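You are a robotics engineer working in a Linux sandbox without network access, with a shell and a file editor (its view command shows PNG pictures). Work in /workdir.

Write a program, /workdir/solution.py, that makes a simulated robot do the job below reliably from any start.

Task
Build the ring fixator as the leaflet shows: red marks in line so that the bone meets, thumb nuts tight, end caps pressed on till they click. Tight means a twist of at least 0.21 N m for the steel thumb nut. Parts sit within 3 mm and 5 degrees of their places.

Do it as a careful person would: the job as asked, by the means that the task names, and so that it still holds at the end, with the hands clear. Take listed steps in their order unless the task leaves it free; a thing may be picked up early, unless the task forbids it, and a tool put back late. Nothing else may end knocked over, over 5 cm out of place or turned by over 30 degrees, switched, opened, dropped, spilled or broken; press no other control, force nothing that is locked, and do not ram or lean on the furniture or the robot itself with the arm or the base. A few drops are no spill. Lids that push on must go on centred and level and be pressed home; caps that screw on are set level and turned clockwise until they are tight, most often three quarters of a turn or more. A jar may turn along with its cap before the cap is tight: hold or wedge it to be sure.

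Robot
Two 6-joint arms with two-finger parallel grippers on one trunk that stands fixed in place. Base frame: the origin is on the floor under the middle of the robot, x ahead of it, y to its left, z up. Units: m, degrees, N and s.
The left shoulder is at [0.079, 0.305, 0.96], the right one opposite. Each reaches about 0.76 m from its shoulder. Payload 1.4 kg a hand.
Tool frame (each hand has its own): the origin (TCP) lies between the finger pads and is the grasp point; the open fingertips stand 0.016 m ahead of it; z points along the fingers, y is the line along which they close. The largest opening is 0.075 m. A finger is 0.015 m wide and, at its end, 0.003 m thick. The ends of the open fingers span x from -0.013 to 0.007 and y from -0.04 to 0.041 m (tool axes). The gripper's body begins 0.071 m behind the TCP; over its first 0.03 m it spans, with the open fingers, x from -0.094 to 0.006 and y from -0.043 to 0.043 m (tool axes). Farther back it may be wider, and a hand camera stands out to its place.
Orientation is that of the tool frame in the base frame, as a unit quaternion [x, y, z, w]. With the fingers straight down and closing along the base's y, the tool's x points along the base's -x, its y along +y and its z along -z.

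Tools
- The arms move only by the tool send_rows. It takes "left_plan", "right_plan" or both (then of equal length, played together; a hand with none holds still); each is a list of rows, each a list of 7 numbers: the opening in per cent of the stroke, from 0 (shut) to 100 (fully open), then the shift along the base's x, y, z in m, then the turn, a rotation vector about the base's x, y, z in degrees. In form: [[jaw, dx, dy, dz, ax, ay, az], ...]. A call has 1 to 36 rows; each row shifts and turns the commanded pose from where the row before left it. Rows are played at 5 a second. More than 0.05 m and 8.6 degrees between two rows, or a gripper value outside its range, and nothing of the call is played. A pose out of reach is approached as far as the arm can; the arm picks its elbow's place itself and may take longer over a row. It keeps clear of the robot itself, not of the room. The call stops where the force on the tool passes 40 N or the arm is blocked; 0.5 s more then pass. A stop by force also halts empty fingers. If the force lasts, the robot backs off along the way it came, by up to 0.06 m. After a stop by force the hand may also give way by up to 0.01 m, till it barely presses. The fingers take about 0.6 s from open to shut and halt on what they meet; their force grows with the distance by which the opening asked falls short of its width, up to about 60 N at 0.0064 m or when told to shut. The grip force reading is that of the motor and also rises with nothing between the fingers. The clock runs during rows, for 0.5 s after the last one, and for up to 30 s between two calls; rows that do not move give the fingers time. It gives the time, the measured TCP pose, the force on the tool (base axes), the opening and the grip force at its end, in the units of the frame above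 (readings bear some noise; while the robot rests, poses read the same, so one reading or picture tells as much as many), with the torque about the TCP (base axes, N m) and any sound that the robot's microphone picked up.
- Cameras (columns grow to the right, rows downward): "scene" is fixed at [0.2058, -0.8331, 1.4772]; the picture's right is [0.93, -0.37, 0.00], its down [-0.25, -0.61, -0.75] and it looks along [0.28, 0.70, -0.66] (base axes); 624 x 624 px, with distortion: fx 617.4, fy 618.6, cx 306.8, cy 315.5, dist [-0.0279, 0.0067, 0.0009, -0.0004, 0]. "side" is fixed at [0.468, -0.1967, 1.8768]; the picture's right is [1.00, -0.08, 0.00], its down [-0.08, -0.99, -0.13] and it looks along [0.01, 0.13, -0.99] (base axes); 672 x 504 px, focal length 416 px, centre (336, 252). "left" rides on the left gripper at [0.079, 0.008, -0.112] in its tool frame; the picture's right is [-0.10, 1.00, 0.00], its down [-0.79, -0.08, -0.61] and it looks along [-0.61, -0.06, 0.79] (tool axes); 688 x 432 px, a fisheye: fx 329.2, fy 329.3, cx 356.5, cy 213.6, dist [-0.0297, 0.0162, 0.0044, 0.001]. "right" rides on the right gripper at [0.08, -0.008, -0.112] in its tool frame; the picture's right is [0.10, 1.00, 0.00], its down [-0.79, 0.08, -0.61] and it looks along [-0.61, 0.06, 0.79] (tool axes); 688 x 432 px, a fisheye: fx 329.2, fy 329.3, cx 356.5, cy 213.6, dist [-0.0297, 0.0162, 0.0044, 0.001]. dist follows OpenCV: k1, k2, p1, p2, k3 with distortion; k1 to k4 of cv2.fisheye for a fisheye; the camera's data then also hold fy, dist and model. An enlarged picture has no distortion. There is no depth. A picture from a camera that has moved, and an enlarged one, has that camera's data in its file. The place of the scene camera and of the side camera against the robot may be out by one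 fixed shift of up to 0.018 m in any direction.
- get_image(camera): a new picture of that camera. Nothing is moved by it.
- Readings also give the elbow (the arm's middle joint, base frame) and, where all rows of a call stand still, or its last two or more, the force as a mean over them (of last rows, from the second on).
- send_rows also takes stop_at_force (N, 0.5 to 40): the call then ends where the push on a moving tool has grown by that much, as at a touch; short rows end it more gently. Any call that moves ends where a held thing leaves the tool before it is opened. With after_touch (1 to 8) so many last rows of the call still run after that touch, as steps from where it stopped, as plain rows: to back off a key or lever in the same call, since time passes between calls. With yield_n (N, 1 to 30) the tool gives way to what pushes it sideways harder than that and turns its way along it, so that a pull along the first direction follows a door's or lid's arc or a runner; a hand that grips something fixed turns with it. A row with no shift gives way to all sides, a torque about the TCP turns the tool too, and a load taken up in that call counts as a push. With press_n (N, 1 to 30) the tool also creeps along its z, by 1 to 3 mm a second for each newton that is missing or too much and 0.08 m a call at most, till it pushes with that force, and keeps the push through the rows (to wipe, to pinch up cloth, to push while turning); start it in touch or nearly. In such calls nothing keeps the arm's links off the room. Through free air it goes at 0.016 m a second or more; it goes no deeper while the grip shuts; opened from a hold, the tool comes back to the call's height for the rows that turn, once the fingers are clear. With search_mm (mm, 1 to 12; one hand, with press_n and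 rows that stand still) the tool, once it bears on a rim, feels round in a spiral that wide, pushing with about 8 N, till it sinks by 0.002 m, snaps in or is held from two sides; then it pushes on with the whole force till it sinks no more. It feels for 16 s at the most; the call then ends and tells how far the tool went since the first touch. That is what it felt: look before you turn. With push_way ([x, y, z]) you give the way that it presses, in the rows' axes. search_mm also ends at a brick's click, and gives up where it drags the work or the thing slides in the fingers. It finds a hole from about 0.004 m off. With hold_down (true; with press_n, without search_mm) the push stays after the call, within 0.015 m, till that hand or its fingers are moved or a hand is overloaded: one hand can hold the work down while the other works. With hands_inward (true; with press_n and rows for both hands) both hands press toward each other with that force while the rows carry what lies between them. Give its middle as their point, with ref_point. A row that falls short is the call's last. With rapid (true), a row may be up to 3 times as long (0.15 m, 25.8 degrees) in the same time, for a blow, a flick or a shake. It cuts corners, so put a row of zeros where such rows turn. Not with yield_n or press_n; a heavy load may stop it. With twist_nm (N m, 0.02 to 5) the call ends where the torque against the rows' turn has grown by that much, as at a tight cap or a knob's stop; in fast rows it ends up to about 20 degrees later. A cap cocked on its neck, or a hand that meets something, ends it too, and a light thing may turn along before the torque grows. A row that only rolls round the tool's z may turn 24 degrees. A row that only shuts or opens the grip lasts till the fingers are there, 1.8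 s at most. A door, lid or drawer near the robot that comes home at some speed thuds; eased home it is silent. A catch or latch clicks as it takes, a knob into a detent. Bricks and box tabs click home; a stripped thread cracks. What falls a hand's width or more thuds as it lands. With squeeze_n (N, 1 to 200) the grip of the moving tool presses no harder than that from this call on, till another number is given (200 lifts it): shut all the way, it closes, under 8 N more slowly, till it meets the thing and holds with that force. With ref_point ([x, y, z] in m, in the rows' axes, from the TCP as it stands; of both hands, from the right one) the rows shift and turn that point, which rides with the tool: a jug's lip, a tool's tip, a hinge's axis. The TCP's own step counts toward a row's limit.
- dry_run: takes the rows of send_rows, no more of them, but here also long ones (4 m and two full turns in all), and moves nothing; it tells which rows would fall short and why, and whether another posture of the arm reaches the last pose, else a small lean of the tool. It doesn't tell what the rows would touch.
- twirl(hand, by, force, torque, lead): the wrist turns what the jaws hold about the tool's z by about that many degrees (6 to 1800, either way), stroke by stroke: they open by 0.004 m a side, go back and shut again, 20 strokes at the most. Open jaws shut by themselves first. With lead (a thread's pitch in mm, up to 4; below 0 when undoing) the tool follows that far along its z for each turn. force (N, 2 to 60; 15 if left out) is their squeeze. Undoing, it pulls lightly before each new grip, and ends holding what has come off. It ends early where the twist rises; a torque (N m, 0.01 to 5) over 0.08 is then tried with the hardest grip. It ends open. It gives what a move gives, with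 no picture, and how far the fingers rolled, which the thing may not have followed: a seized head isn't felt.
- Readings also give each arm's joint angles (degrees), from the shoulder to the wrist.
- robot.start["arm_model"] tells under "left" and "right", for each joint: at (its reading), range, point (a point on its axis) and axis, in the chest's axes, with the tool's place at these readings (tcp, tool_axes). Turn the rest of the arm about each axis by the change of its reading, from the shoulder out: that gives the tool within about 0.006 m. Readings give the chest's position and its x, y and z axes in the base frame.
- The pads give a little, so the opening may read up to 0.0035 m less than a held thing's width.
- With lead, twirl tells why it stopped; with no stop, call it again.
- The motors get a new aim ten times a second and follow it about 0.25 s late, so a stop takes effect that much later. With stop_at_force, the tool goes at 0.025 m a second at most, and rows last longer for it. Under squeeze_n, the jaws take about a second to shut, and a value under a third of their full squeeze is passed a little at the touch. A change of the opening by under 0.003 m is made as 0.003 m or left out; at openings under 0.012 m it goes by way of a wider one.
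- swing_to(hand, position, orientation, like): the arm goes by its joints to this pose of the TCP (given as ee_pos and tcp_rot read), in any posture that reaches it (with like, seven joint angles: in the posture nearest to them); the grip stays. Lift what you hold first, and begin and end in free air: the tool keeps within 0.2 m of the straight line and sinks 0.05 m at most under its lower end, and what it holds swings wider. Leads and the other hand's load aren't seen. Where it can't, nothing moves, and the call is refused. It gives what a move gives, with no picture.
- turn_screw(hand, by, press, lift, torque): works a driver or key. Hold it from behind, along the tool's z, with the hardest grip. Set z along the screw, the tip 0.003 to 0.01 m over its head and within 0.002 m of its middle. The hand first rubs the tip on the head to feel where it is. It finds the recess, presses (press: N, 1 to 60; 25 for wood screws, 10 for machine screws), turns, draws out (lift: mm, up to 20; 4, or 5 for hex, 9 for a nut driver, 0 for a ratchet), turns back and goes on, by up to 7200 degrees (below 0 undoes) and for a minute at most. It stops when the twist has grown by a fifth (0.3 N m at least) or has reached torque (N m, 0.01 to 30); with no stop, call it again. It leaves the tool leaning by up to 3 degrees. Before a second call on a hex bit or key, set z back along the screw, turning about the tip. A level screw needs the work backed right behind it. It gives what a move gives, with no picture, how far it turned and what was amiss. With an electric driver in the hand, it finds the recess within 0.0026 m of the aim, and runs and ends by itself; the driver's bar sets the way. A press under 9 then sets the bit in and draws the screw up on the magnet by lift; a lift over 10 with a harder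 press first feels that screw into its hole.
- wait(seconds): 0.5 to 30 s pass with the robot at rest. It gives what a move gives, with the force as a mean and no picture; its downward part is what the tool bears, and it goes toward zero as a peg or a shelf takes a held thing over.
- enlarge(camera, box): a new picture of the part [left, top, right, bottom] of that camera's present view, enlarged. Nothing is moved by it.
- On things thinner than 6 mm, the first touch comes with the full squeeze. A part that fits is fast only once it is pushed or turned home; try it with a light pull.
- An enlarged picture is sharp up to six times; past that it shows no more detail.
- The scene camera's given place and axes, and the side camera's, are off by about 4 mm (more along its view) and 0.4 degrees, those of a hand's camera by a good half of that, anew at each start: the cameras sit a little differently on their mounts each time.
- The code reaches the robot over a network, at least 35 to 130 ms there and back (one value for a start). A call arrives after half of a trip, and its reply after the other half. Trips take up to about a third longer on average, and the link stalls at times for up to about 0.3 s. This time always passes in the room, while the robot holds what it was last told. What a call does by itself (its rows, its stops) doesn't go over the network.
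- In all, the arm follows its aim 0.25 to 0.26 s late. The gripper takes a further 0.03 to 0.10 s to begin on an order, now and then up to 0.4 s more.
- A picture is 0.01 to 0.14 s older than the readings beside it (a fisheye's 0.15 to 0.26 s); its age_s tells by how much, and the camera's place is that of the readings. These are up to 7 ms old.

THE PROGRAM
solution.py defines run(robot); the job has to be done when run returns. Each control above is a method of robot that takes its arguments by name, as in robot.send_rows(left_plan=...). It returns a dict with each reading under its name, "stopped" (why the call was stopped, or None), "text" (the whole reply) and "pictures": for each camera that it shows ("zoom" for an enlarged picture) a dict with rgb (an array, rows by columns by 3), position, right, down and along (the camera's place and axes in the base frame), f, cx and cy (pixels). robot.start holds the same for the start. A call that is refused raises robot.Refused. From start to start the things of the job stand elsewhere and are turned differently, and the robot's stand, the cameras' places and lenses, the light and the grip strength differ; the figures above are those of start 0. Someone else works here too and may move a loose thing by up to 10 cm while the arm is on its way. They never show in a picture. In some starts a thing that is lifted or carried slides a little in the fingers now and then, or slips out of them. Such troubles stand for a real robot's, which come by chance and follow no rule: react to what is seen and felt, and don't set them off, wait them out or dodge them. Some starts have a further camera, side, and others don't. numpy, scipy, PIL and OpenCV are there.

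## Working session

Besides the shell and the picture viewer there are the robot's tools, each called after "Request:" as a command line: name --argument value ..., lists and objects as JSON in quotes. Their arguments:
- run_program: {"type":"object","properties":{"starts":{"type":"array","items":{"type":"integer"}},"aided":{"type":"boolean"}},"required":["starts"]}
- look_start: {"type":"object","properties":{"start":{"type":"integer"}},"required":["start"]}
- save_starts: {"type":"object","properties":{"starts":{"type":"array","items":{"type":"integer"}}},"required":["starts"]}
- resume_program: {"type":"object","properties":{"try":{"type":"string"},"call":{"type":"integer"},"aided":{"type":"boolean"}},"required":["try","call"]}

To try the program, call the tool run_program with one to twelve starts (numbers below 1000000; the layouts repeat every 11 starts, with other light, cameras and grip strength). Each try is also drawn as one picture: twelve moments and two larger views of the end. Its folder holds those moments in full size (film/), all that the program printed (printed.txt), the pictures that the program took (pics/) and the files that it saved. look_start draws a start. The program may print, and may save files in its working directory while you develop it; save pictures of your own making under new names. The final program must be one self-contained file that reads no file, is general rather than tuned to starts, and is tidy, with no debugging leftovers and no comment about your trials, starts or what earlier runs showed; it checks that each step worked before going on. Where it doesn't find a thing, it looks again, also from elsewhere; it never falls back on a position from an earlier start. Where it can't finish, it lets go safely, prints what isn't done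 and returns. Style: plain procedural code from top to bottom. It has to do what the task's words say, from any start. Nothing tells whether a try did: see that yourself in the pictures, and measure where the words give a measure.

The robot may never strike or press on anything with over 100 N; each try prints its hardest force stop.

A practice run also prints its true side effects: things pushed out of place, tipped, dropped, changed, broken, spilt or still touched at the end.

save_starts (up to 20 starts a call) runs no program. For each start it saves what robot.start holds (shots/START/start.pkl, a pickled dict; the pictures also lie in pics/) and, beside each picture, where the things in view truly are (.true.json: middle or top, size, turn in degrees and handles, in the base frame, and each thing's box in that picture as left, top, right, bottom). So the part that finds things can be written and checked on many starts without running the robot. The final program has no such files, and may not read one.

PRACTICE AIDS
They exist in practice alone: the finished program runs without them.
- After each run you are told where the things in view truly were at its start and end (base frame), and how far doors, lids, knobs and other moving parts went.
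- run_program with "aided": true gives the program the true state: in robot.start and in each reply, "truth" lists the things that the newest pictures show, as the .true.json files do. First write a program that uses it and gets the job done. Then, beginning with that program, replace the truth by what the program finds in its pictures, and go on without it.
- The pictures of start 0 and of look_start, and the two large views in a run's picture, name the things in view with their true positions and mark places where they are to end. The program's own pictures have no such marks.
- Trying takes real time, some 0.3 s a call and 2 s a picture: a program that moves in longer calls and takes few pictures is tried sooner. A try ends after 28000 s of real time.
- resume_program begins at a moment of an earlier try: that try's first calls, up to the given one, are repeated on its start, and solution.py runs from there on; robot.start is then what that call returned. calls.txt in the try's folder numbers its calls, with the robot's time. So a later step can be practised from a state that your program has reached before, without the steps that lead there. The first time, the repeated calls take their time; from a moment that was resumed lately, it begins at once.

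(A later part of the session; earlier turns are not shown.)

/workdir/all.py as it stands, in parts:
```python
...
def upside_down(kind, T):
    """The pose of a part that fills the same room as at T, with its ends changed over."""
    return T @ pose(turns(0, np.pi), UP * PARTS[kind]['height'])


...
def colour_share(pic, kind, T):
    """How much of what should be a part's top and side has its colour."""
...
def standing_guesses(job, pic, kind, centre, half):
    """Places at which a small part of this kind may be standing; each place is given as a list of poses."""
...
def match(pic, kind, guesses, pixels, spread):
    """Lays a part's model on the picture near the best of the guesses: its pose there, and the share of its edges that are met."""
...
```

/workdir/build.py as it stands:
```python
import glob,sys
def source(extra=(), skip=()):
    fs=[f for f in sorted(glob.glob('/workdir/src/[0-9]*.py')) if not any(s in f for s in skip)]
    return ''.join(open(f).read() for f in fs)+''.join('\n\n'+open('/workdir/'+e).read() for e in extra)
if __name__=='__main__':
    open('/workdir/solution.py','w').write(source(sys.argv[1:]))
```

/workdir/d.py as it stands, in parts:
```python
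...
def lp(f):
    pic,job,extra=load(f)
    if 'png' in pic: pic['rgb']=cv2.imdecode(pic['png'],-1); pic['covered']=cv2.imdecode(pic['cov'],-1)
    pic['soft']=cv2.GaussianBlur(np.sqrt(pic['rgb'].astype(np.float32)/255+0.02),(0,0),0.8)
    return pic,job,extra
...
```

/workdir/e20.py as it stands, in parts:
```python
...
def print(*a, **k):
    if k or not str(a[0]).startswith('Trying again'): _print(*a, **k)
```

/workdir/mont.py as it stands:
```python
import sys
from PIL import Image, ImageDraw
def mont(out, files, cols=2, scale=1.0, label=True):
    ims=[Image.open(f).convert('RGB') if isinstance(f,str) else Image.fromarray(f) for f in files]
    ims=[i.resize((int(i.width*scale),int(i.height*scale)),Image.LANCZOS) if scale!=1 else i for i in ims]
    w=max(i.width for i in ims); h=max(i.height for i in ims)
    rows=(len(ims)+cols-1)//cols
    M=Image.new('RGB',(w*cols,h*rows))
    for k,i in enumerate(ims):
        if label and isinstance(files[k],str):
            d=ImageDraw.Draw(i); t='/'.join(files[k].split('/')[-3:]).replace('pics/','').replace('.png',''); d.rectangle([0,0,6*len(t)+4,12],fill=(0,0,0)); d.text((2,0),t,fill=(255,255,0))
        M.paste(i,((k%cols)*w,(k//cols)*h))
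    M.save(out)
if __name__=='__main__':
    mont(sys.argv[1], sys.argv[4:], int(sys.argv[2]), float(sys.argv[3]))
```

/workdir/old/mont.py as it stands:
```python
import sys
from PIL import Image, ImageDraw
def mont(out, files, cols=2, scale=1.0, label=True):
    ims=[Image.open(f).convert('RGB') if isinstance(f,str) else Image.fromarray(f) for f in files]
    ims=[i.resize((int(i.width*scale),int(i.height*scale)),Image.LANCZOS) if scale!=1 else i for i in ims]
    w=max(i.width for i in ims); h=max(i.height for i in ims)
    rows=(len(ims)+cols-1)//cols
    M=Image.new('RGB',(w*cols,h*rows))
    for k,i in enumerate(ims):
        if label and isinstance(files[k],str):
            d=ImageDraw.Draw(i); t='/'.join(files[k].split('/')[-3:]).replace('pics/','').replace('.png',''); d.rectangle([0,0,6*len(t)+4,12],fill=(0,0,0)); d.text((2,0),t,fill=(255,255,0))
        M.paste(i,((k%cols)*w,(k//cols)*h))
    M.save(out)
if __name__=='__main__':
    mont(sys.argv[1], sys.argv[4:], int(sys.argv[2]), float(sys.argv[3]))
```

View /workdir/tmp/m.png

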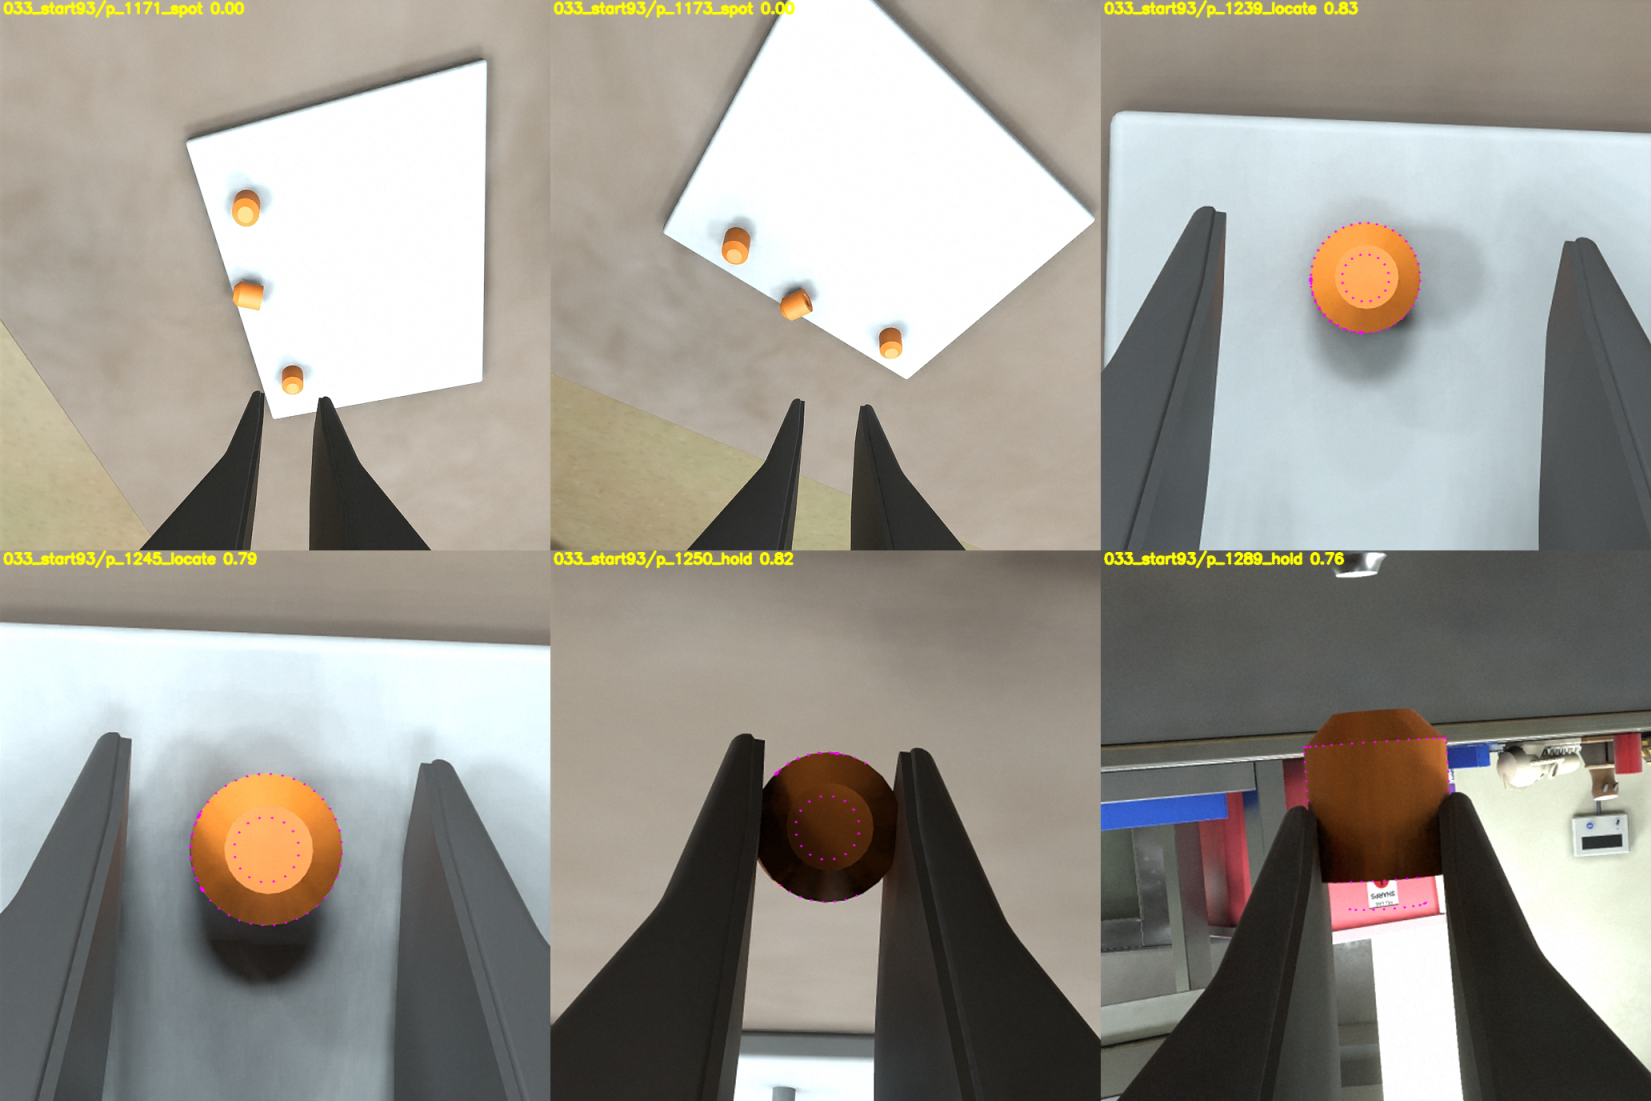

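```bash
cd /workdir && cat > t69.py <<'EOF'
from d import *
import sys,random
random.seed(1)
fs=sorted(glob.glob('runs/03[0-3]_*/p_*_spot.pkl'))
print(len(fs))
rows=[]
for f in fs:
    pic,job,ex=lp(f)
    if job is None: continue
    job['failed']=[]
    for g in standing_guesses(job,pic,'end cap',ex['centre'],0.16):
        T=g[0]; U=upside_down('end cap',T)
        a=match(pic,'end cap',[T],12,0.002); b=match(pic,'end cap',[U],12,0.002); c=match(pic,'end cap',[T,U],12,0.002)
        ca,cb=colour_share(pic,'end cap',a[0]),colour_share(pic,'end cap',b[0])
        if max(a[1],b[1])>0.7 and max(ca,cb)>0.5:
            rows.append((a[1],b[1],ca,cb,c[0][2,2]<0))
            if c[0][2,2]<0 or b[1]>a[1]-0.05: print(f,np.round(rows[-1],2),a[0][:3,3])
r=np.array(rows,float); print(len(r),r.mean(0),np.percentile(r[:,0]-r[:,1],[0,1,5,25,50]))
EOF
time python3 t69.py
```

```text
500
runs/030_start67/p_0056_spot.pkl [0.91 0.86 1.   0.92 0.  ] [ 0.4135 -0.2387  0.7459]
runs/030_start67/p_0056_spot.pkl [0.91 0.86 1.   0.92 1.  ] [ 0.4134 -0.2387  0.7461]
runs/030_start68/p_0054_spot.pkl [0.91 0.87 1.   0.92 0.  ] [ 0.5496 -0.5113  0.7517]
runs/030_start68/p_0054_spot.pkl [0.93 0.86 1.   0.92 1.  ] [ 0.6027 -0.5149  0.7544]
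runs/030_start68/p_0056_spot.pkl [0.72 0.67 1.   0.92 1.  ] [ 0.5406 -0.5084  0.7584]
runs/030_start68/p_0056_spot.pkl [0.93 0.55 1.   0.92 1.  ] [ 0.4928 -0.5068  0.7522]
runs/030_start68/p_0056_spot.pkl [0.91 0.83 1.   0.92 1.  ] [ 0.5523 -0.5134  0.7478]
runs/030_start69/p_0054_spot.pkl [0.9  0.85 1.   0.92 0.  ] [ 0.5788 -0.4736  0.7502]
runs/030_start69/p_0054_spot.pkl [0.92 0.85 1.   0.92 1.  ] [ 0.5782 -0.4733  0.7512]
runs/030_start69/p_0056_spot.pkl [0.93 0.85 1.   0.92 1.  ] [ 0.5158 -0.4762  0.7579]
runs/030_start69/p_0056_spot.pkl [0.93 0.84 1.   0.92 1.  ] [ 0.5741 -0.4726  0.7537]
runs/030_start69/p_0056_spot.pkl [0.95 0.86 1.   0.92 1.  ] [ 0.464  -0.4823  0.756 ]
runs/030_start69/p_0056_spot.pkl [0.93 0.83 1.   0.96 1.  ] [ 0.5818 -0.4752  0.7473]
runs/030_start69/p_0379_spot.pkl [0.96 0.84 1.   0.92 1.  ] [ 0.5766 -0.4728  0.7532]
runs/030_start69/p_0381_spot.pkl [0.96 0.84 1.   0.92 1.  ] [ 0.5753 -0.4681  0.7567]
runs/030_start69/p_0381_spot.pkl [0.96 0.84 1.   0.92 1.  ] [ 0.5233 -0.4773  0.7523]
runs/030_start69/p_0381_spot.pkl [0.48 0.85 0.75 0.92 1.  ] [ 0.4685 -0.4804  0.7481]
runs/030_start70/p_0057_spot.pkl [0.95 0.86 1.   0.92 1.  ] [ 0.5406 -0.4611  0.7437]
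runs/030_start70/p_0057_spot.pkl [0.96 0.86 1.   0.92 1.  ] [ 0.5335 -0.4584  0.7515]
runs/030_start70/p_0057_spot.pkl [0.95 0.84 1.   0.92 1.  ] [ 0.481  -0.4627  0.7505]
runs/030_start71/p_0056_spot.pkl [0.93 0.83 1.   0.96 1.  ] [ 0.5399 -0.4788  0.7463]
runs/030_start71/p_0056_spot.pkl [0.93 0.85 1.   0.92 1.  ] [ 0.5322 -0.4758  0.7536]
runs/030_start71/p_0056_spot.pkl [0.95 0.81 1.   0.96 1.  ] [ 0.4784 -0.4726  0.7531]
runs/030_start71/p_0056_spot.pkl [0.96 0.85 1.   0.92 1.  ] [ 0.4249 -0.4696  0.7517]
runs/030_start72/p_0058_spot.pkl [0.92 0.88 1.   0.92 0.  ] [ 0.3761 -0.187   0.7484]
runs/030_start72/p_0058_spot.pkl [0.9  0.86 1.   0.92 0.  ] [ 0.423  -0.2159  0.7484]
runs/030_start72/p_0058_spot.pkl [0.76 0.85 1.   0.92 1.  ] [ 0.466  -0.2445  0.7535]
runs/030_start72/p_0058_spot.pkl [0.9  0.86 1.   0.92 1.  ] [ 0.4235 -0.2159  0.7475]
runs/030_start73/p_0054_spot.pkl [0.96 0.83 1.   0.92 1.  ] [ 0.6152 -0.4917  0.7548]
runs/030_start73/p_0054_spot.pkl [0.93 0.86 1.   0.92 1.  ] [ 0.5614 -0.5001  0.7546]
runs/030_start73/p_0056_spot.pkl [0.95 0.85 1.   0.92 1.  ] [ 0.5548 -0.5009  0.7578]
runs/030_start73/p_0056_spot.pkl [0.96 0.86 1.   0.92 1.  ] [ 0.5023 -0.5094  0.757 ]
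runs/030_start73/p_0056_spot.pkl [0.95 0.84 1.   0.92 1.  ] [ 0.5606 -0.5031  0.7528]
runs/030_start73/p_0377_spot.pkl [0.9  0.86 1.   0.96 0.  ] [ 0.5092 -0.5128  0.7485]
runs/030_start73/p_0377_spot.pkl [0.96 0.85 1.   0.92 1.  ] [ 0.6105 -0.4918  0.7586]
runs/030_start73/p_0377_spot.pkl [0.93 0.87 1.   0.92 1.  ] [ 0.5582 -0.5004  0.7574]
runs/030_start73/p_0379_spot.pkl [0.92 0.83 1.   0.92 1.  ] [ 0.6141 -0.491   0.7557]
runs/030_start73/p_0379_spot.pkl [0.93 0.83 1.   0.92 1.  ] [ 0.5071 -0.5088  0.7539]
runs/030_start73/p_0379_spot.pkl [0.97 0.95 0.67 0.94 1.  ] [ 0.5614 -0.5005  0.754 ]
runs/030_start74/p_0056_spot.pkl [0.96 0.85 1.   0.92 1.  ] [ 0.5365 -0.3782  0.7467]
runs/030_start74/p_0056_spot.pkl [0.93 0.83 1.   0.92 1.  ] [ 0.5268 -0.376   0.7558]
runs/030_start74/p_0056_spot.pkl [0.95 0.85 1.   0.92 1.  ] [ 0.482  -0.3576  0.75  ]
runs/030_start74/p_0056_spot.pkl [0.96 0.88 1.   0.92 1.  ] [ 0.4284 -0.3373  0.7539]
runs/030_start75/p_0054_spot.pkl [0.88 0.85 1.   0.92 0.  ] [ 0.5688 -0.4757  0.7492]
runs/030_start75/p_0054_spot.pkl [0.91 0.86 1.   0.92 0.  ] [ 0.6266 -0.4704  0.7456]
runs/030_start75/p_0054_spot.pkl [0.91 0.86 1.   0.92 1.  ] [ 0.6185 -0.4668  0.7564]
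runs/030_start75/p_0056_spot.pkl [0.92 0.82 1.   0.92 1.  ] [ 0.5131 -0.4821  0.7511]
runs/030_start75/p_0056_spot.pkl [0.92 0.84 1.   0.92 1.  ] [ 0.5737 -0.4778  0.746 ]
runs/030_start75/p_0056_spot.pkl [0.96 0.78 1.   0.92 1.  ] [ 0.565  -0.4746  0.7533]
runs/030_start75/p_0056_spot.pkl [0.91 0.82 1.   0.92 1.  ] [ 0.511  -0.4812  0.7532]
runs/030_start76/p_0054_spot.pkl [0.92 0.87 1.   0.92 1.  ] [ 0.5855 -0.2413  0.7537]
runs/030_start76/p_0056_spot.pkl [0.95 0.83 1.   0.92 1.  ] [ 0.525  -0.2485  0.7564]
runs/030_start76/p_0056_spot.pkl [0.95 0.84 1.   0.92 1.  ] [ 0.4774 -0.2553  0.7503]
runs/030_start76/p_0056_spot.pkl [0.95 0.83 1.   0.92 1.  ] [ 0.5817 -0.2415  0.7532]
runs/030_start77/p_0054_spot.pkl [0.93 0.85 1.   0.92 1.  ] [ 0.5812 -0.5576  0.7499]
runs/030_start77/p_0056_spot.pkl [0.93 0.86 1.   0.92 1.  ] [ 0.5306 -0.5495  0.7462]
runs/030_start77/p_0056_spot.pkl [0.95 0.87 1.   0.92 1.  ] [ 0.5237 -0.5461  0.7531]
runs/030_start77/p_0056_spot.pkl [0.93 0.83 1.   0.92 1.  ] [ 0.5774 -0.5572  0.7532]
runs/030_start77/p_0056_spot.pkl [0.96 0.85 1.   0.92 1.  ] [ 0.4721 -0.5363  0.7505]
runs/030_start77/p_0056_spot.pkl [0.95 0.83 1.   0.92 1.  ] [ 0.5822 -0.5593  0.7492]
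runs/030_start77/p_0631_spot.pkl [0.89 0.87 1.   0.92 0.  ] [ 0.5282 -0.5477  0.747 ]
runs/030_start77/p_0631_spot.pkl [0.93 0.87 1.   0.92 1.  ] [ 0.5252 -0.5456  0.7524]
runs/030_start77/p_0631_spot.pkl [0.94 0.84 1.   0.92 1.  ] [ 0.5757 -0.5546  0.7566]
runs/030_start77/p_0633_spot.pkl [0.94 0.83 1.   0.92 1.  ] [ 0.5774 -0.5527  0.7566]
runs/030_start77/p_0633_spot.pkl [0.93 0.83 1.   0.92 1.  ] [ 0.5251 -0.5435  0.7546]
runs/030_start77/p_0633_spot.pkl [0.39 0.86 0.62 0.92 1.  ] [ 0.4716 -0.5309  0.7468]
runs/032_start79/p_0054_spot.pkl [0.95 0.85 1.   0.92 1.  ] [ 0.6038 -0.5143  0.753 ]
runs/032_start79/p_0056_spot.pkl [0.92 0.84 1.   0.92 1.  ] [ 0.5552 -0.5156  0.7449]
runs/032_start79/p_0056_spot.pkl [0.89 0.8  1.   0.92 1.  ] [ 0.5455 -0.5116  0.7537]
runs/032_start79/p_0056_spot.pkl [0.95 0.7  1.   0.92 1.  ] [ 0.4944 -0.5083  0.7506]
runs/032_start80/p_0056_spot.pkl [0.96 0.82 1.   0.92 1.  ] [ 0.5272 -0.4818  0.7447]
runs/032_start80/p_0056_spot.pkl [0.96 0.84 1.   0.92 1.  ] [ 0.5718 -0.4725  0.7536]
runs/032_start80/p_0056_spot.pkl [0.92 0.83 1.   0.92 1.  ] [ 0.52   -0.4788  0.7518]
runs/032_start80/p_0056_spot.pkl [0.96 0.85 1.   0.92 1.  ] [ 0.4653 -0.4838  0.7526]
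runs/032_start80/p_0056_spot.pkl [0.95 0.83 1.   0.92 1.  ] [ 0.5786 -0.4748  0.7481]
runs/032_start80/p_0357_spot.pkl [0.96 0.79 1.   0.92 1.  ] [ 0.5728 -0.4731  0.7528]
runs/032_start80/p_0357_spot.pkl [0.97 0.85 1.   0.92 1.  ] [ 0.4629 -0.4828  0.7556]
runs/032_start80/p_0357_spot.pkl [0.93 0.84 1.   0.92 1.  ] [ 0.5786 -0.4751  0.7479]
runs/032_start80/p_0383_spot.pkl [0.96 0.87 1.   0.92 1.  ] [ 0.5214 -0.478   0.7513]
runs/032_start80/p_0383_spot.pkl [0.96 0.86 1.   0.92 1.  ] [ 0.4644 -0.4797  0.756 ]
runs/032_start80/p_0385_spot.pkl [0.95 0.81 1.   0.92 1.  ] [ 0.5774 -0.4723  0.7514]
runs/032_start80/p_0385_spot.pkl [0.92 0.85 1.   0.92 1.  ] [ 0.5233 -0.4782  0.7508]
runs/032_start80/p_0385_spot.pkl [0.98 0.9  1.   0.91 1.  ] [ 0.4692 -0.4857  0.7479]
runs/032_start80/p_0413_spot.pkl [0.96 0.71 1.   0.92 1.  ] [ 0.4611 -0.4851  0.7554]
runs/032_start80/p_0415_spot.pkl [0.95 0.85 1.   0.92 1.  ] [ 0.577  -0.4753  0.7486]
runs/032_start80/p_0417_spot.pkl [0.96 0.84 1.   0.92 1.  ] [ 0.5746 -0.4767  0.7519]
runs/032_start80/p_0417_spot.pkl [0.95 0.85 1.   0.92 1.  ] [ 0.519  -0.4829  0.7543]
runs/032_start80/p_0445_spot.pkl [0.92 0.89 1.   0.92 0.  ] [ 0.4688 -0.486   0.7468]
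runs/032_start80/p_0445_spot.pkl [0.96 0.94 1.   0.91 1.  ] [ 0.5759 -0.4743  0.7501]
runs/032_start80/p_0447_spot.pkl [0.95 0.87 1.   0.92 1.  ] [ 0.4642 -0.4864  0.7517]
runs/032_start80/p_0475_spot.pkl [0.96 0.84 1.   0.92 1.  ] [ 0.5692 -0.4721  0.7555]
runs/032_start80/p_0475_spot.pkl [0.96 0.8  1.   0.92 1.  ] [ 0.4623 -0.4828  0.7558]
runs/032_start80/p_0475_spot.pkl [0.92 0.83 1.   0.92 1.  ] [ 0.5812 -0.4763  0.7455]
runs/032_start80/p_0477_spot.pkl [0.91 0.86 1.   0.92 0.  ] [ 0.5783 -0.4746  0.7487]
runs/032_start80/p_0479_spot.pkl [0.96 0.87 1.   0.92 1.  ] [ 0.577  -0.4733  0.7517]
runs/032_start80/p_0479_spot.pkl [0.93 0.84 1.   0.92 1.  ] [ 0.5228 -0.4788  0.7517]
runs/032_start80/p_0479_spot.pkl [0.43 0.94 0.57 0.91 1.  ] [ 0.4685 -0.4798  0.7485]
runs/032_start80/p_0481_spot.pkl [0.96 0.84 1.   0.92 1.  ] [ 0.5238 -0.4813  0.7481]
runs/032_start80/p_0481_spot.pkl [0.96 0.86 1.   0.92 1.  ] [ 0.5185 -0.4761  0.7548]
runs/032_start80/p_0481_spot.pkl [0.96 0.82 1.   0.92 1.  ] [ 0.4654 -0.4821  0.754 ]
runs/032_start80/p_0481_spot.pkl [0.93 0.87 1.   0.87 1.  ] [ 0.5749 -0.4725  0.752 ]
runs/032_start80/p_0505_spot.pkl [0.96 0.85 1.   0.92 1.  ] [ 0.5766 -0.4754  0.7499]
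runs/032_start80/p_0505_spot.pkl [0.93 0.87 1.   0.92 1.  ] [ 0.5226 -0.481   0.7491]
runs/032_start80/p_0507_spot.pkl [0.93 0.71 1.   0.92 1.  ] [ 0.4654 -0.486   0.7506]
runs/032_start80/p_0559_spot.pkl [0.91 0.86 1.   0.92 0.  ] [ 0.4685 -0.4861  0.747 ]
runs/032_start80/p_0559_spot.pkl [0.96 0.92 1.   0.91 1.  ] [ 0.5757 -0.4744  0.7499]
runs/032_start80/p_0565_spot.pkl [0.96 0.74 1.   0.92 1.  ] [ 0.5715 -0.4774  0.7558]
runs/032_start80/p_0565_spot.pkl [0.95 0.86 1.   0.92 1.  ] [ 0.5218 -0.4809  0.7504]
runs/032_start80/p_0567_spot.pkl [0.96 0.9  1.   0.9  1.  ] [ 0.463  -0.4876  0.7529]
runs/032_start81/p_0054_spot.pkl [0.92 0.88 1.   0.96 0.  ] [ 0.5363 -0.4613  0.7401]
runs/032_start81/p_0056_spot.pkl [0.95 0.85 1.   0.96 1.  ] [ 0.5367 -0.4623  0.74  ]
runs/032_start81/p_0056_spot.pkl [0.96 0.75 1.   0.92 1.  ] [ 0.5289 -0.4595  0.7473]
runs/032_start81/p_0056_spot.pkl [0.94 0.83 1.   0.92 1.  ] [ 0.4769 -0.464   0.7455]
runs/032_start81/p_0056_spot.pkl [0.96 0.85 1.   0.92 1.  ] [ 0.4213 -0.4668  0.7479]
runs/032_start81/p_0199_spot.pkl [0.92 0.88 1.   0.96 0.  ] [ 0.5343 -0.4601  0.7442]
runs/032_start81/p_0201_spot.pkl [0.95 0.85 1.   0.92 1.  ] [ 0.5342 -0.461   0.7426]
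runs/032_start81/p_0201_spot.pkl [0.96 0.85 1.   0.92 1.  ] [ 0.5309 -0.4598  0.7458]
runs/032_start81/p_0201_spot.pkl [0.94 0.85 1.   0.92 1.  ] [ 0.4221 -0.4668  0.7471]
runs/032_start81/p_0201_spot.pkl [0.94 0.83 1.   0.92 1.  ] [ 0.4764 -0.4633  0.7464]
runs/032_start81/p_0203_spot.pkl [0.93 0.86 1.   0.92 1.  ] [ 0.5379 -0.4627  0.7392]
runs/032_start81/p_0203_spot.pkl [0.93 0.86 1.   0.92 1.  ] [ 0.5277 -0.4541  0.7511]
runs/032_start81/p_0203_spot.pkl [0.95 0.85 1.   0.92 1.  ] [ 0.4792 -0.4627  0.7445]
runs/032_start81/p_0203_spot.pkl [0.93 0.85 1.   0.92 1.  ] [ 0.4234 -0.4642  0.7478]
runs/032_start81/p_0205_spot.pkl [0.93 0.84 1.   0.92 1.  ] [ 0.5354 -0.4594  0.7444]
runs/032_start81/p_0205_spot.pkl [0.98 0.87 1.   0.92 1.  ] [ 0.4809 -0.462   0.7463]
runs/032_start81/p_0233_spot.pkl [0.93 0.89 1.   0.92 0.  ] [ 0.5337 -0.4611  0.7442]
runs/032_start81/p_0235_spot.pkl [0.96 0.86 1.   0.92 1.  ] [ 0.4198 -0.4679  0.7481]
runs/032_start81/p_0235_spot.pkl [0.97 0.98 1.   0.9  1.  ] [ 0.4724 -0.4639  0.7489]
runs/032_start81/p_0238_spot.pkl [0.99 0.79 1.   0.96 1.  ] [ 0.4224 -0.4563  0.7523]
runs/032_start81/p_0283_spot.pkl [0.92 0.91 1.   0.92 0.  ] [ 0.4775 -0.4659  0.7444]
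runs/032_start81/p_0289_spot.pkl [0.89 0.86 1.   0.96 0.  ] [ 0.4807 -0.4645  0.7394]
runs/032_start81/p_0289_spot.pkl [0.96 0.88 1.   0.96 1.  ] [ 0.5299 -0.4643  0.7481]
runs/032_start81/p_0289_spot.pkl [0.95 0.9  1.   0.96 0.  ] [ 0.4254 -0.4684  0.7396]
runs/032_start81/p_0307_spot.pkl [0.95 0.84 1.   0.92 1.  ] [ 0.5359 -0.4616  0.7408]
runs/032_start81/p_0307_spot.pkl [0.95 0.85 1.   0.92 1.  ] [ 0.526  -0.458   0.7501]
runs/032_start81/p_0307_spot.pkl [0.96 0.86 1.   0.92 1.  ] [ 0.4754 -0.4629  0.7473]
runs/032_start81/p_0307_spot.pkl [0.94 0.86 1.   0.92 1.  ] [ 0.4246 -0.4683  0.743 ]
runs/032_start81/p_0311_spot.pkl [0.9  0.89 1.   0.92 0.  ] [ 0.4815 -0.4663  0.7403]
runs/032_start81/p_0311_spot.pkl [0.93 0.88 1.   0.92 1.  ] [ 0.5355 -0.4597  0.7445]
runs/032_start81/p_0311_spot.pkl [0.93 0.9  1.   0.92 1.  ] [ 0.4813 -0.4646  0.7428]
runs/032_start81/p_0313_spot.pkl [0.93 0.87 1.   0.96 1.  ] [ 0.5364 -0.4631  0.7407]
runs/032_start81/p_0313_spot.pkl [0.94 0.73 1.   0.92 1.  ] [ 0.5299 -0.4576  0.7483]
runs/032_start81/p_0313_spot.pkl [0.93 0.81 1.   0.92 1.  ] [ 0.4781 -0.463   0.7459]
runs/032_start81/p_0313_spot.pkl [0.93 0.87 1.   0.92 1.  ] [ 0.4228 -0.4647  0.7486]
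runs/032_start81/p_0339_spot.pkl [0.97 0.85 1.   0.92 1.  ] [ 0.4194 -0.4681  0.7489]
runs/032_start81/p_0339_spot.pkl [0.97 0.97 0.83 0.87 1.  ] [ 0.4764 -0.4645  0.7449]
runs/032_start81/p_0342_spot.pkl [0.99 0.79 1.   0.96 1.  ] [ 0.423  -0.4577  0.7509]
runs/032_start81/p_0393_spot.pkl [0.91 0.9  1.   0.92 0.  ] [ 0.4801 -0.466   0.7403]
runs/032_start81/p_0393_spot.pkl [0.97 0.93 1.   0.92 0.  ] [ 0.4238 -0.4695  0.7435]
runs/032_start81/p_0399_spot.pkl [0.91 0.87 1.   0.96 0.  ] [ 0.4792 -0.4661  0.7431]
runs/032_start81/p_0399_spot.pkl [0.96 0.87 1.   0.96 1.  ] [ 0.5329 -0.4628  0.7442]
runs/032_start82/p_0056_spot.pkl [0.93 0.83 1.   0.92 1.  ] [ 0.5376 -0.4774  0.7515]
runs/032_start82/p_0056_spot.pkl [0.93 0.85 1.   0.92 1.  ] [ 0.533  -0.4757  0.7559]
runs/032_start82/p_0056_spot.pkl [0.94 0.8  1.   0.92 1.  ] [ 0.479  -0.4725  0.7555]
runs/032_start82/p_0056_spot.pkl [0.96 0.86 1.   0.92 1.  ] [ 0.4234 -0.4686  0.7571]
runs/032_start83/p_0058_spot.pkl [0.94 0.84 1.   0.92 1.  ] [ 0.4689 -0.2436  0.7494]
runs/032_start83/p_0058_spot.pkl [0.91 0.87 1.   0.92 1.  ] [ 0.4212 -0.2149  0.7513]
runs/032_start84/p_0054_spot.pkl [0.88 0.84 1.   0.96 0.  ] [ 0.5664 -0.5026  0.7467]
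runs/032_start84/p_0054_spot.pkl [0.91 0.84 1.   0.96 1.  ] [ 0.5641 -0.5013  0.7504]
runs/032_start84/p_0054_spot.pkl [0.96 0.83 1.   0.92 1.  ] [ 0.6127 -0.4906  0.7577]
runs/032_start84/p_0056_spot.pkl [0.95 0.86 1.   0.92 1.  ] [ 0.5538 -0.4991  0.7594]
runs/032_start84/p_0056_spot.pkl [0.95 0.86 1.   0.92 1.  ] [ 0.5066 -0.5099  0.7532]
runs/032_start84/p_0056_spot.pkl [0.95 0.86 1.   0.92 1.  ] [ 0.5632 -0.5027  0.751 ]
runs/032_start84/p_0350_spot.pkl [0.88 0.85 1.   0.96 0.  ] [ 0.5096 -0.5111  0.749 ]
runs/032_start84/p_0350_spot.pkl [0.96 0.85 1.   0.92 1.  ] [ 0.6124 -0.491   0.7572]
runs/032_start84/p_0350_spot.pkl [0.95 0.86 1.   0.92 1.  ] [ 0.5589 -0.499   0.7574]
runs/032_start84/p_0352_spot.pkl [0.96 0.84 1.   0.96 1.  ] [ 0.5064 -0.5035  0.7577]
runs/032_start84/p_0352_spot.pkl [0.95 0.64 1.   0.96 1.  ] [ 0.5613 -0.4984  0.7544]
runs/032_start84/p_0354_spot.pkl [0.97 0.85 1.   0.92 1.  ] [ 0.6131 -0.4929  0.7572]
runs/032_start84/p_0354_spot.pkl [0.93 0.87 1.   0.92 1.  ] [ 0.5625 -0.5011  0.7523]
runs/032_start84/p_0453_spot.pkl [0.91 0.87 1.   0.92 1.  ] [ 0.5064 -0.5086  0.7559]
runs/032_start84/p_0453_spot.pkl [0.96 0.86 1.   0.92 1.  ] [ 0.6138 -0.4923  0.7559]
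runs/032_start84/p_0455_spot.pkl [0.96 0.85 1.   0.92 1.  ] [ 0.6152 -0.4912  0.7544]
runs/032_start84/p_0455_spot.pkl [0.95 0.8  1.   0.92 1.  ] [ 0.5082 -0.5094  0.7522]
runs/032_start84/p_0455_spot.pkl [1.   0.76 1.   0.96 1.  ] [ 0.562  -0.5002  0.7536]
runs/032_start84/p_0457_spot.pkl [0.96 0.83 1.   0.92 1.  ] [ 0.6117 -0.4943  0.7574]
runs/032_start84/p_0457_spot.pkl [0.96 0.85 1.   0.92 1.  ] [ 0.56   -0.5021  0.7554]
runs/032_start84/p_0457_spot.pkl [0.92 0.84 1.   0.92 1.  ] [ 0.5064 -0.5102  0.7549]
runs/032_start84/p_0662_spot.pkl [0.95 0.84 1.   0.92 1.  ] [ 0.6129 -0.4915  0.7572]
runs/032_start84/p_0662_spot.pkl [0.92 0.85 1.   0.92 1.  ] [ 0.5614 -0.5009  0.754 ]
runs/032_start84/p_0664_spot.pkl [0.5  0.83 0.75 0.92 1.  ] [ 0.6148 -0.4889  0.7502]
runs/032_start84/p_0664_spot.pkl [0.4  0.83 0.75 0.92 1.  ] [ 0.5616 -0.497   0.7498]
runs/032_start84/p_0664_spot.pkl [0.47 0.84 0.75 0.92 1.  ] [ 0.5081 -0.5048  0.7497]
runs/032_start85/p_0056_spot.pkl [0.94 0.85 1.   0.92 1.  ] [ 0.5279 -0.3782  0.7553]
runs/032_start85/p_0056_spot.pkl [0.96 0.81 1.   0.92 1.  ] [ 0.4797 -0.3592  0.7531]
runs/032_start85/p_0056_spot.pkl [0.93 0.86 1.   0.92 1.  ] [ 0.4303 -0.3399  0.7516]
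runs/032_start86/p_0054_spot.pkl [0.89 0.85 1.   0.96 0.  ] [ 0.5702 -0.4784  0.7465]
runs/032_start86/p_0054_spot.pkl [0.93 0.84 1.   0.96 1.  ] [ 0.6245 -0.4715  0.7479]
runs/032_start86/p_0056_spot.pkl [0.95 0.84 1.   0.96 1.  ] [ 0.5729 -0.4807  0.7449]
runs/032_start86/p_0056_spot.pkl [0.95 0.83 1.   0.96 1.  ] [ 0.5613 -0.4763  0.7547]
runs/032_start86/p_0056_spot.pkl [0.95 0.84 1.   0.96 1.  ] [ 0.5085 -0.4829  0.7539]
runs/032_start87/p_0054_spot.pkl [0.95 0.86 1.   0.92 1.  ] [ 0.5867 -0.241   0.7505]
runs/032_start87/p_0056_spot.pkl [0.96 0.84 1.   0.92 1.  ] [ 0.5292 -0.2479  0.7517]
runs/032_start87/p_0056_spot.pkl [0.96 0.85 1.   0.92 1.  ] [ 0.4746 -0.2549  0.7532]
runs/032_start87/p_0056_spot.pkl [0.95 0.81 1.   0.92 1.  ] [ 0.5795 -0.2411  0.7542]
runs/032_start88/p_0054_spot.pkl [0.88 0.85 1.   0.96 0.  ] [ 0.5266 -0.5467  0.7508]
runs/032_start88/p_0054_spot.pkl [0.95 0.86 1.   0.92 1.  ] [ 0.5794 -0.5565  0.7531]
runs/032_start88/p_0056_spot.pkl [0.93 0.86 1.   0.92 1.  ] [ 0.5309 -0.5504  0.7466]
runs/032_start88/p_0056_spot.pkl [0.76 0.61 1.   0.92 1.  ] [ 0.5194 -0.5444  0.7584]
runs/032_start88/p_0056_spot.pkl [0.95 0.82 1.   0.92 1.  ] [ 0.5744 -0.5564  0.7566]
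runs/032_start88/p_0056_spot.pkl [0.95 0.87 1.   0.92 1.  ] [ 0.4721 -0.5372  0.7514]
runs/032_start88/p_0056_spot.pkl [0.93 0.83 1.   0.92 1.  ] [ 0.5784 -0.5581  0.7533]
runs/032_start88/p_0385_spot.pkl [0.89 0.85 1.   0.92 0.  ] [ 0.5263 -0.5481  0.7499]
runs/032_start88/p_0385_spot.pkl [0.93 0.82 1.   0.92 1.  ] [ 0.5805 -0.5588  0.7506]
runs/032_start88/p_0387_spot.pkl [0.93 0.77 1.   0.92 1.  ] [ 0.5778 -0.5544  0.7561]
runs/032_start88/p_0387_spot.pkl [0.46 0.83 0.71 0.92 1.  ] [ 0.5245 -0.5422  0.75  ]
runs/032_start88/p_0387_spot.pkl [0.95 0.89 1.   0.9  1.  ] [ 0.4709 -0.5318  0.7574]
runs/032_start88/p_0661_spot.pkl [0.92 0.84 1.   0.92 1.  ] [ 0.5796 -0.5574  0.7529]
runs/032_start88/p_0663_spot.pkl [0.37 0.86 0.58 0.92 1.  ] [ 0.5237 -0.5436  0.7471]
runs/032_start88/p_0663_spot.pkl [0.95 0.86 1.   0.92 1.  ] [ 0.5771 -0.5561  0.7559]
runs/032_start88/p_0663_spot.pkl [0.56 0.85 0.5  0.92 1.  ] [ 0.4703 -0.5326  0.7466]
runs/033_start78/p_0056_spot.pkl [0.93 0.87 1.   0.92 1.  ] [ 0.4112 -0.2385  0.7465]
runs/033_start80/p_0056_spot.pkl [0.96 0.84 1.   0.92 1.  ] [ 0.5241 -0.4816  0.7465]
runs/033_start80/p_0056_spot.pkl [0.94 0.8  1.   0.92 1.  ] [ 0.5195 -0.4797  0.751 ]
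runs/033_start80/p_0056_spot.pkl [0.96 0.84 1.   0.92 1.  ] [ 0.573  -0.474   0.7516]
runs/033_start80/p_0056_spot.pkl [0.96 0.84 1.   0.92 1.  ] [ 0.4629 -0.4837  0.7542]
runs/033_start80/p_0056_spot.pkl [0.93 0.84 1.   0.92 1.  ] [ 0.5797 -0.4763  0.746 ]
runs/033_start80/p_0751_spot.pkl [0.91 0.87 1.   0.92 0.  ] [ 0.5228 -0.481   0.7486]
runs/033_start80/p_0751_spot.pkl [0.94 0.85 1.   0.92 1.  ] [ 0.5757 -0.4747  0.7515]
runs/033_start80/p_0753_spot.pkl [0.95 0.87 1.   0.92 1.  ] [ 0.576  -0.4731  0.7512]
runs/033_start80/p_0753_spot.pkl [0.96 0.85 1.   0.92 1.  ] [ 0.4666 -0.4816  0.7544]
runs/033_start80/p_0753_spot.pkl [0.93 0.82 1.   0.92 1.  ] [ 0.5225 -0.48    0.7494]
runs/033_start81/p_0056_spot.pkl [0.93 0.88 1.   0.92 0.  ] [ 0.4279 -0.4694  0.7453]
runs/033_start81/p_0056_spot.pkl [0.95 0.78 1.   0.92 1.  ] [ 0.533  -0.4603  0.7495]
runs/033_start81/p_0056_spot.pkl [0.95 0.85 1.   0.92 1.  ] [ 0.4794 -0.4641  0.7493]
runs/033_start89/p_0056_spot.pkl [0.91 0.86 1.   0.92 0.  ] [ 0.4103 -0.2377  0.7453]
runs/033_start90/p_0054_spot.pkl [0.9  0.88 1.   0.96 0.  ] [ 0.5519 -0.5116  0.7468]
runs/033_start90/p_0054_spot.pkl [0.92 0.86 1.   0.92 1.  ] [ 0.6059 -0.5152  0.7497]
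runs/033_start90/p_0056_spot.pkl [0.91 0.81 1.   0.92 1.  ] [ 0.5464 -0.5093  0.7538]
runs/033_start90/p_0056_spot.pkl [0.93 0.84 1.   0.92 1.  ] [ 0.55   -0.5108  0.7505]
runs/033_start90/p_0056_spot.pkl [0.95 0.54 1.   0.92 1.  ] [ 0.4933 -0.5054  0.7526]
runs/033_start91/p_0054_spot.pkl [0.89 0.85 1.   0.92 0.  ] [ 0.5788 -0.4743  0.7453]
runs/033_start91/p_0056_spot.pkl [0.93 0.82 1.   0.92 1.  ] [ 0.5204 -0.4782  0.749 ]
runs/033_start91/p_0056_spot.pkl [0.93 0.82 1.   0.92 1.  ] [ 0.513  -0.4752  0.756 ]
runs/033_start91/p_0056_spot.pkl [0.96 0.81 1.   0.92 1.  ] [ 0.5684 -0.4708  0.754 ]
runs/033_start91/p_0056_spot.pkl [0.96 0.84 1.   0.92 1.  ] [ 0.4624 -0.4817  0.7532]
runs/033_start91/p_0056_spot.pkl [0.95 0.84 1.   0.92 1.  ] [ 0.5756 -0.4731  0.7483]
runs/033_start91/p_0735_spot.pkl [0.91 0.88 1.   0.92 0.  ] [ 0.5215 -0.4789  0.7492]
runs/033_start91/p_0735_spot.pkl [0.96 0.83 1.   0.92 1.  ] [ 0.5741 -0.4728  0.752 ]
runs/033_start91/p_0737_spot.pkl [0.93 0.84 1.   0.92 1.  ] [ 0.5757 -0.4711  0.7507]
runs/033_start91/p_0737_spot.pkl [0.94 0.85 1.   0.92 1.  ] [ 0.5196 -0.4734  0.7547]
runs/033_start91/p_0737_spot.pkl [0.96 0.85 1.   0.92 1.  ] [ 0.4668 -0.4806  0.7525]
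runs/033_start92/p_0057_spot.pkl [0.9  0.86 1.   0.92 0.  ] [ 0.4314 -0.472   0.7407]
runs/033_start92/p_0057_spot.pkl [0.96 0.86 1.   0.92 1.  ] [ 0.5335 -0.4614  0.7496]
runs/033_start92/p_0057_spot.pkl [0.96 0.86 1.   0.92 1.  ] [ 0.4823 -0.4663  0.7465]
runs/033_start93/p_0056_spot.pkl [0.95 0.85 1.   0.92 1.  ] [ 0.5319 -0.474   0.7552]
runs/033_start93/p_0056_spot.pkl [0.94 0.84 1.   0.92 1.  ] [ 0.481  -0.4721  0.7516]
runs/033_start93/p_0056_spot.pkl [0.97 0.87 0.96 0.92 1.  ] [ 0.4242 -0.4677  0.7548]
runs/033_start93/p_1171_spot.pkl [0.96 0.86 0.92 0.92 1.  ] [ 0.5334 -0.4747  0.7556]
runs/033_start93/p_1173_spot.pkl [0.96 0.83 1.   0.92 1.  ] [ 0.5372 -0.475   0.751 ]
runs/033_start93/p_1173_spot.pkl [0.49 0.86 0.5  0.96 1.  ] [ 0.4259 -0.4605  0.7518]
runs/033_start94/p_0058_spot.pkl [0.91 0.87 1.   0.92 0.  ] [ 0.4227 -0.2143  0.746 ]
runs/033_start94/p_0058_spot.pkl [0.95 0.86 1.   0.92 1.  ] [ 0.4666 -0.243   0.7505]
runs/033_start94/p_0058_spot.pkl [0.92 0.88 1.   0.92 1.  ] [ 0.4201 -0.2145  0.7504]
runs/033_start94/p_0955_spot.pkl [0.92 0.87 1.   0.92 0.  ] [ 0.4448 -0.1619  0.7491]
runs/033_start94/p_0957_spot.pkl [0.92 0.9  1.   0.88 0.  ] [ 0.4485 -0.1607  0.7438]
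480 [0.9318 0.8501 0.9889 0.9177 0.4562] [-0.5051 -0.3694  0.0308  0.0694  0.0899]
real	2m0.365s
user	1m44.816s
sys	0m2.671s
```

```bash
cd /workdir && grep -l "end cap.*lean 1[78]" runs/*/trace.txt; grep -h "end cap.*lean" runs/*/trace.txt | cut -c1-170 | head -20; grep -c "end cap" runs/0[12]*/trace.txt | grep -v ":0" | wc -l; df -h /workdir | tail -1
```

```text
runs/033_start93/trace.txt
[1063 1874s] >> way_to_stand end cap right lean 0 tilt 35 pick -51 place 54 drop 0 cost -4.8 goal [ 0.44  -0.08   0.739] lean 0
[845 1543s] >> way_to_stand end cap right lean 0 tilt 35 pick -51 place 57 drop 0 cost -4.8 goal [ 0.44  -0.08   0.737] lean 0
[863 1586s] >> way_to_stand end cap right lean 0 tilt 35 pick -24 place 57 drop 0 cost -4.8 goal [ 0.44  -0.08   0.737] lean 0
[903 1681s] >> way_to_stand end cap right lean 0 tilt 35 pick -63 place 75 drop 0 cost -4.8 goal [ 0.4   -0.12   0.737] lean 0
[1014 1894s] >> way_to_clear end cap left lean 87 tilt 70 pick 33 place 60 drop 0 cost -0.3 goal [0.356 0.153 0.744] lean 90
[1418 2396s] >> way_to_clear end cap right lean 89 tilt -50 pick -3 place 90 drop 0 cost -2.5 goal [0.36  0.248 0.749] lean 90
[922 1558s] >> way_to_stand end cap right lean 0 tilt 35 pick -63 place 57 drop 0 cost -4.8 goal [ 0.44 -0.08  0.74] lean 0
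[1237 1927s] >> way_to_clear end cap right lean 180 tilt 145 pick 84 place 60 drop 0 cost -2.7 goal [0.356 0.153 0.753] lean 110
[1259 1974s] >> way_to_clear end cap left lean 110 tilt 80 pick 60 place 90 drop 0 cost -2.8 goal [0.4   0.312 0.748] lean 90
29
/dev/vda        252G   16G   66G  19% /
```

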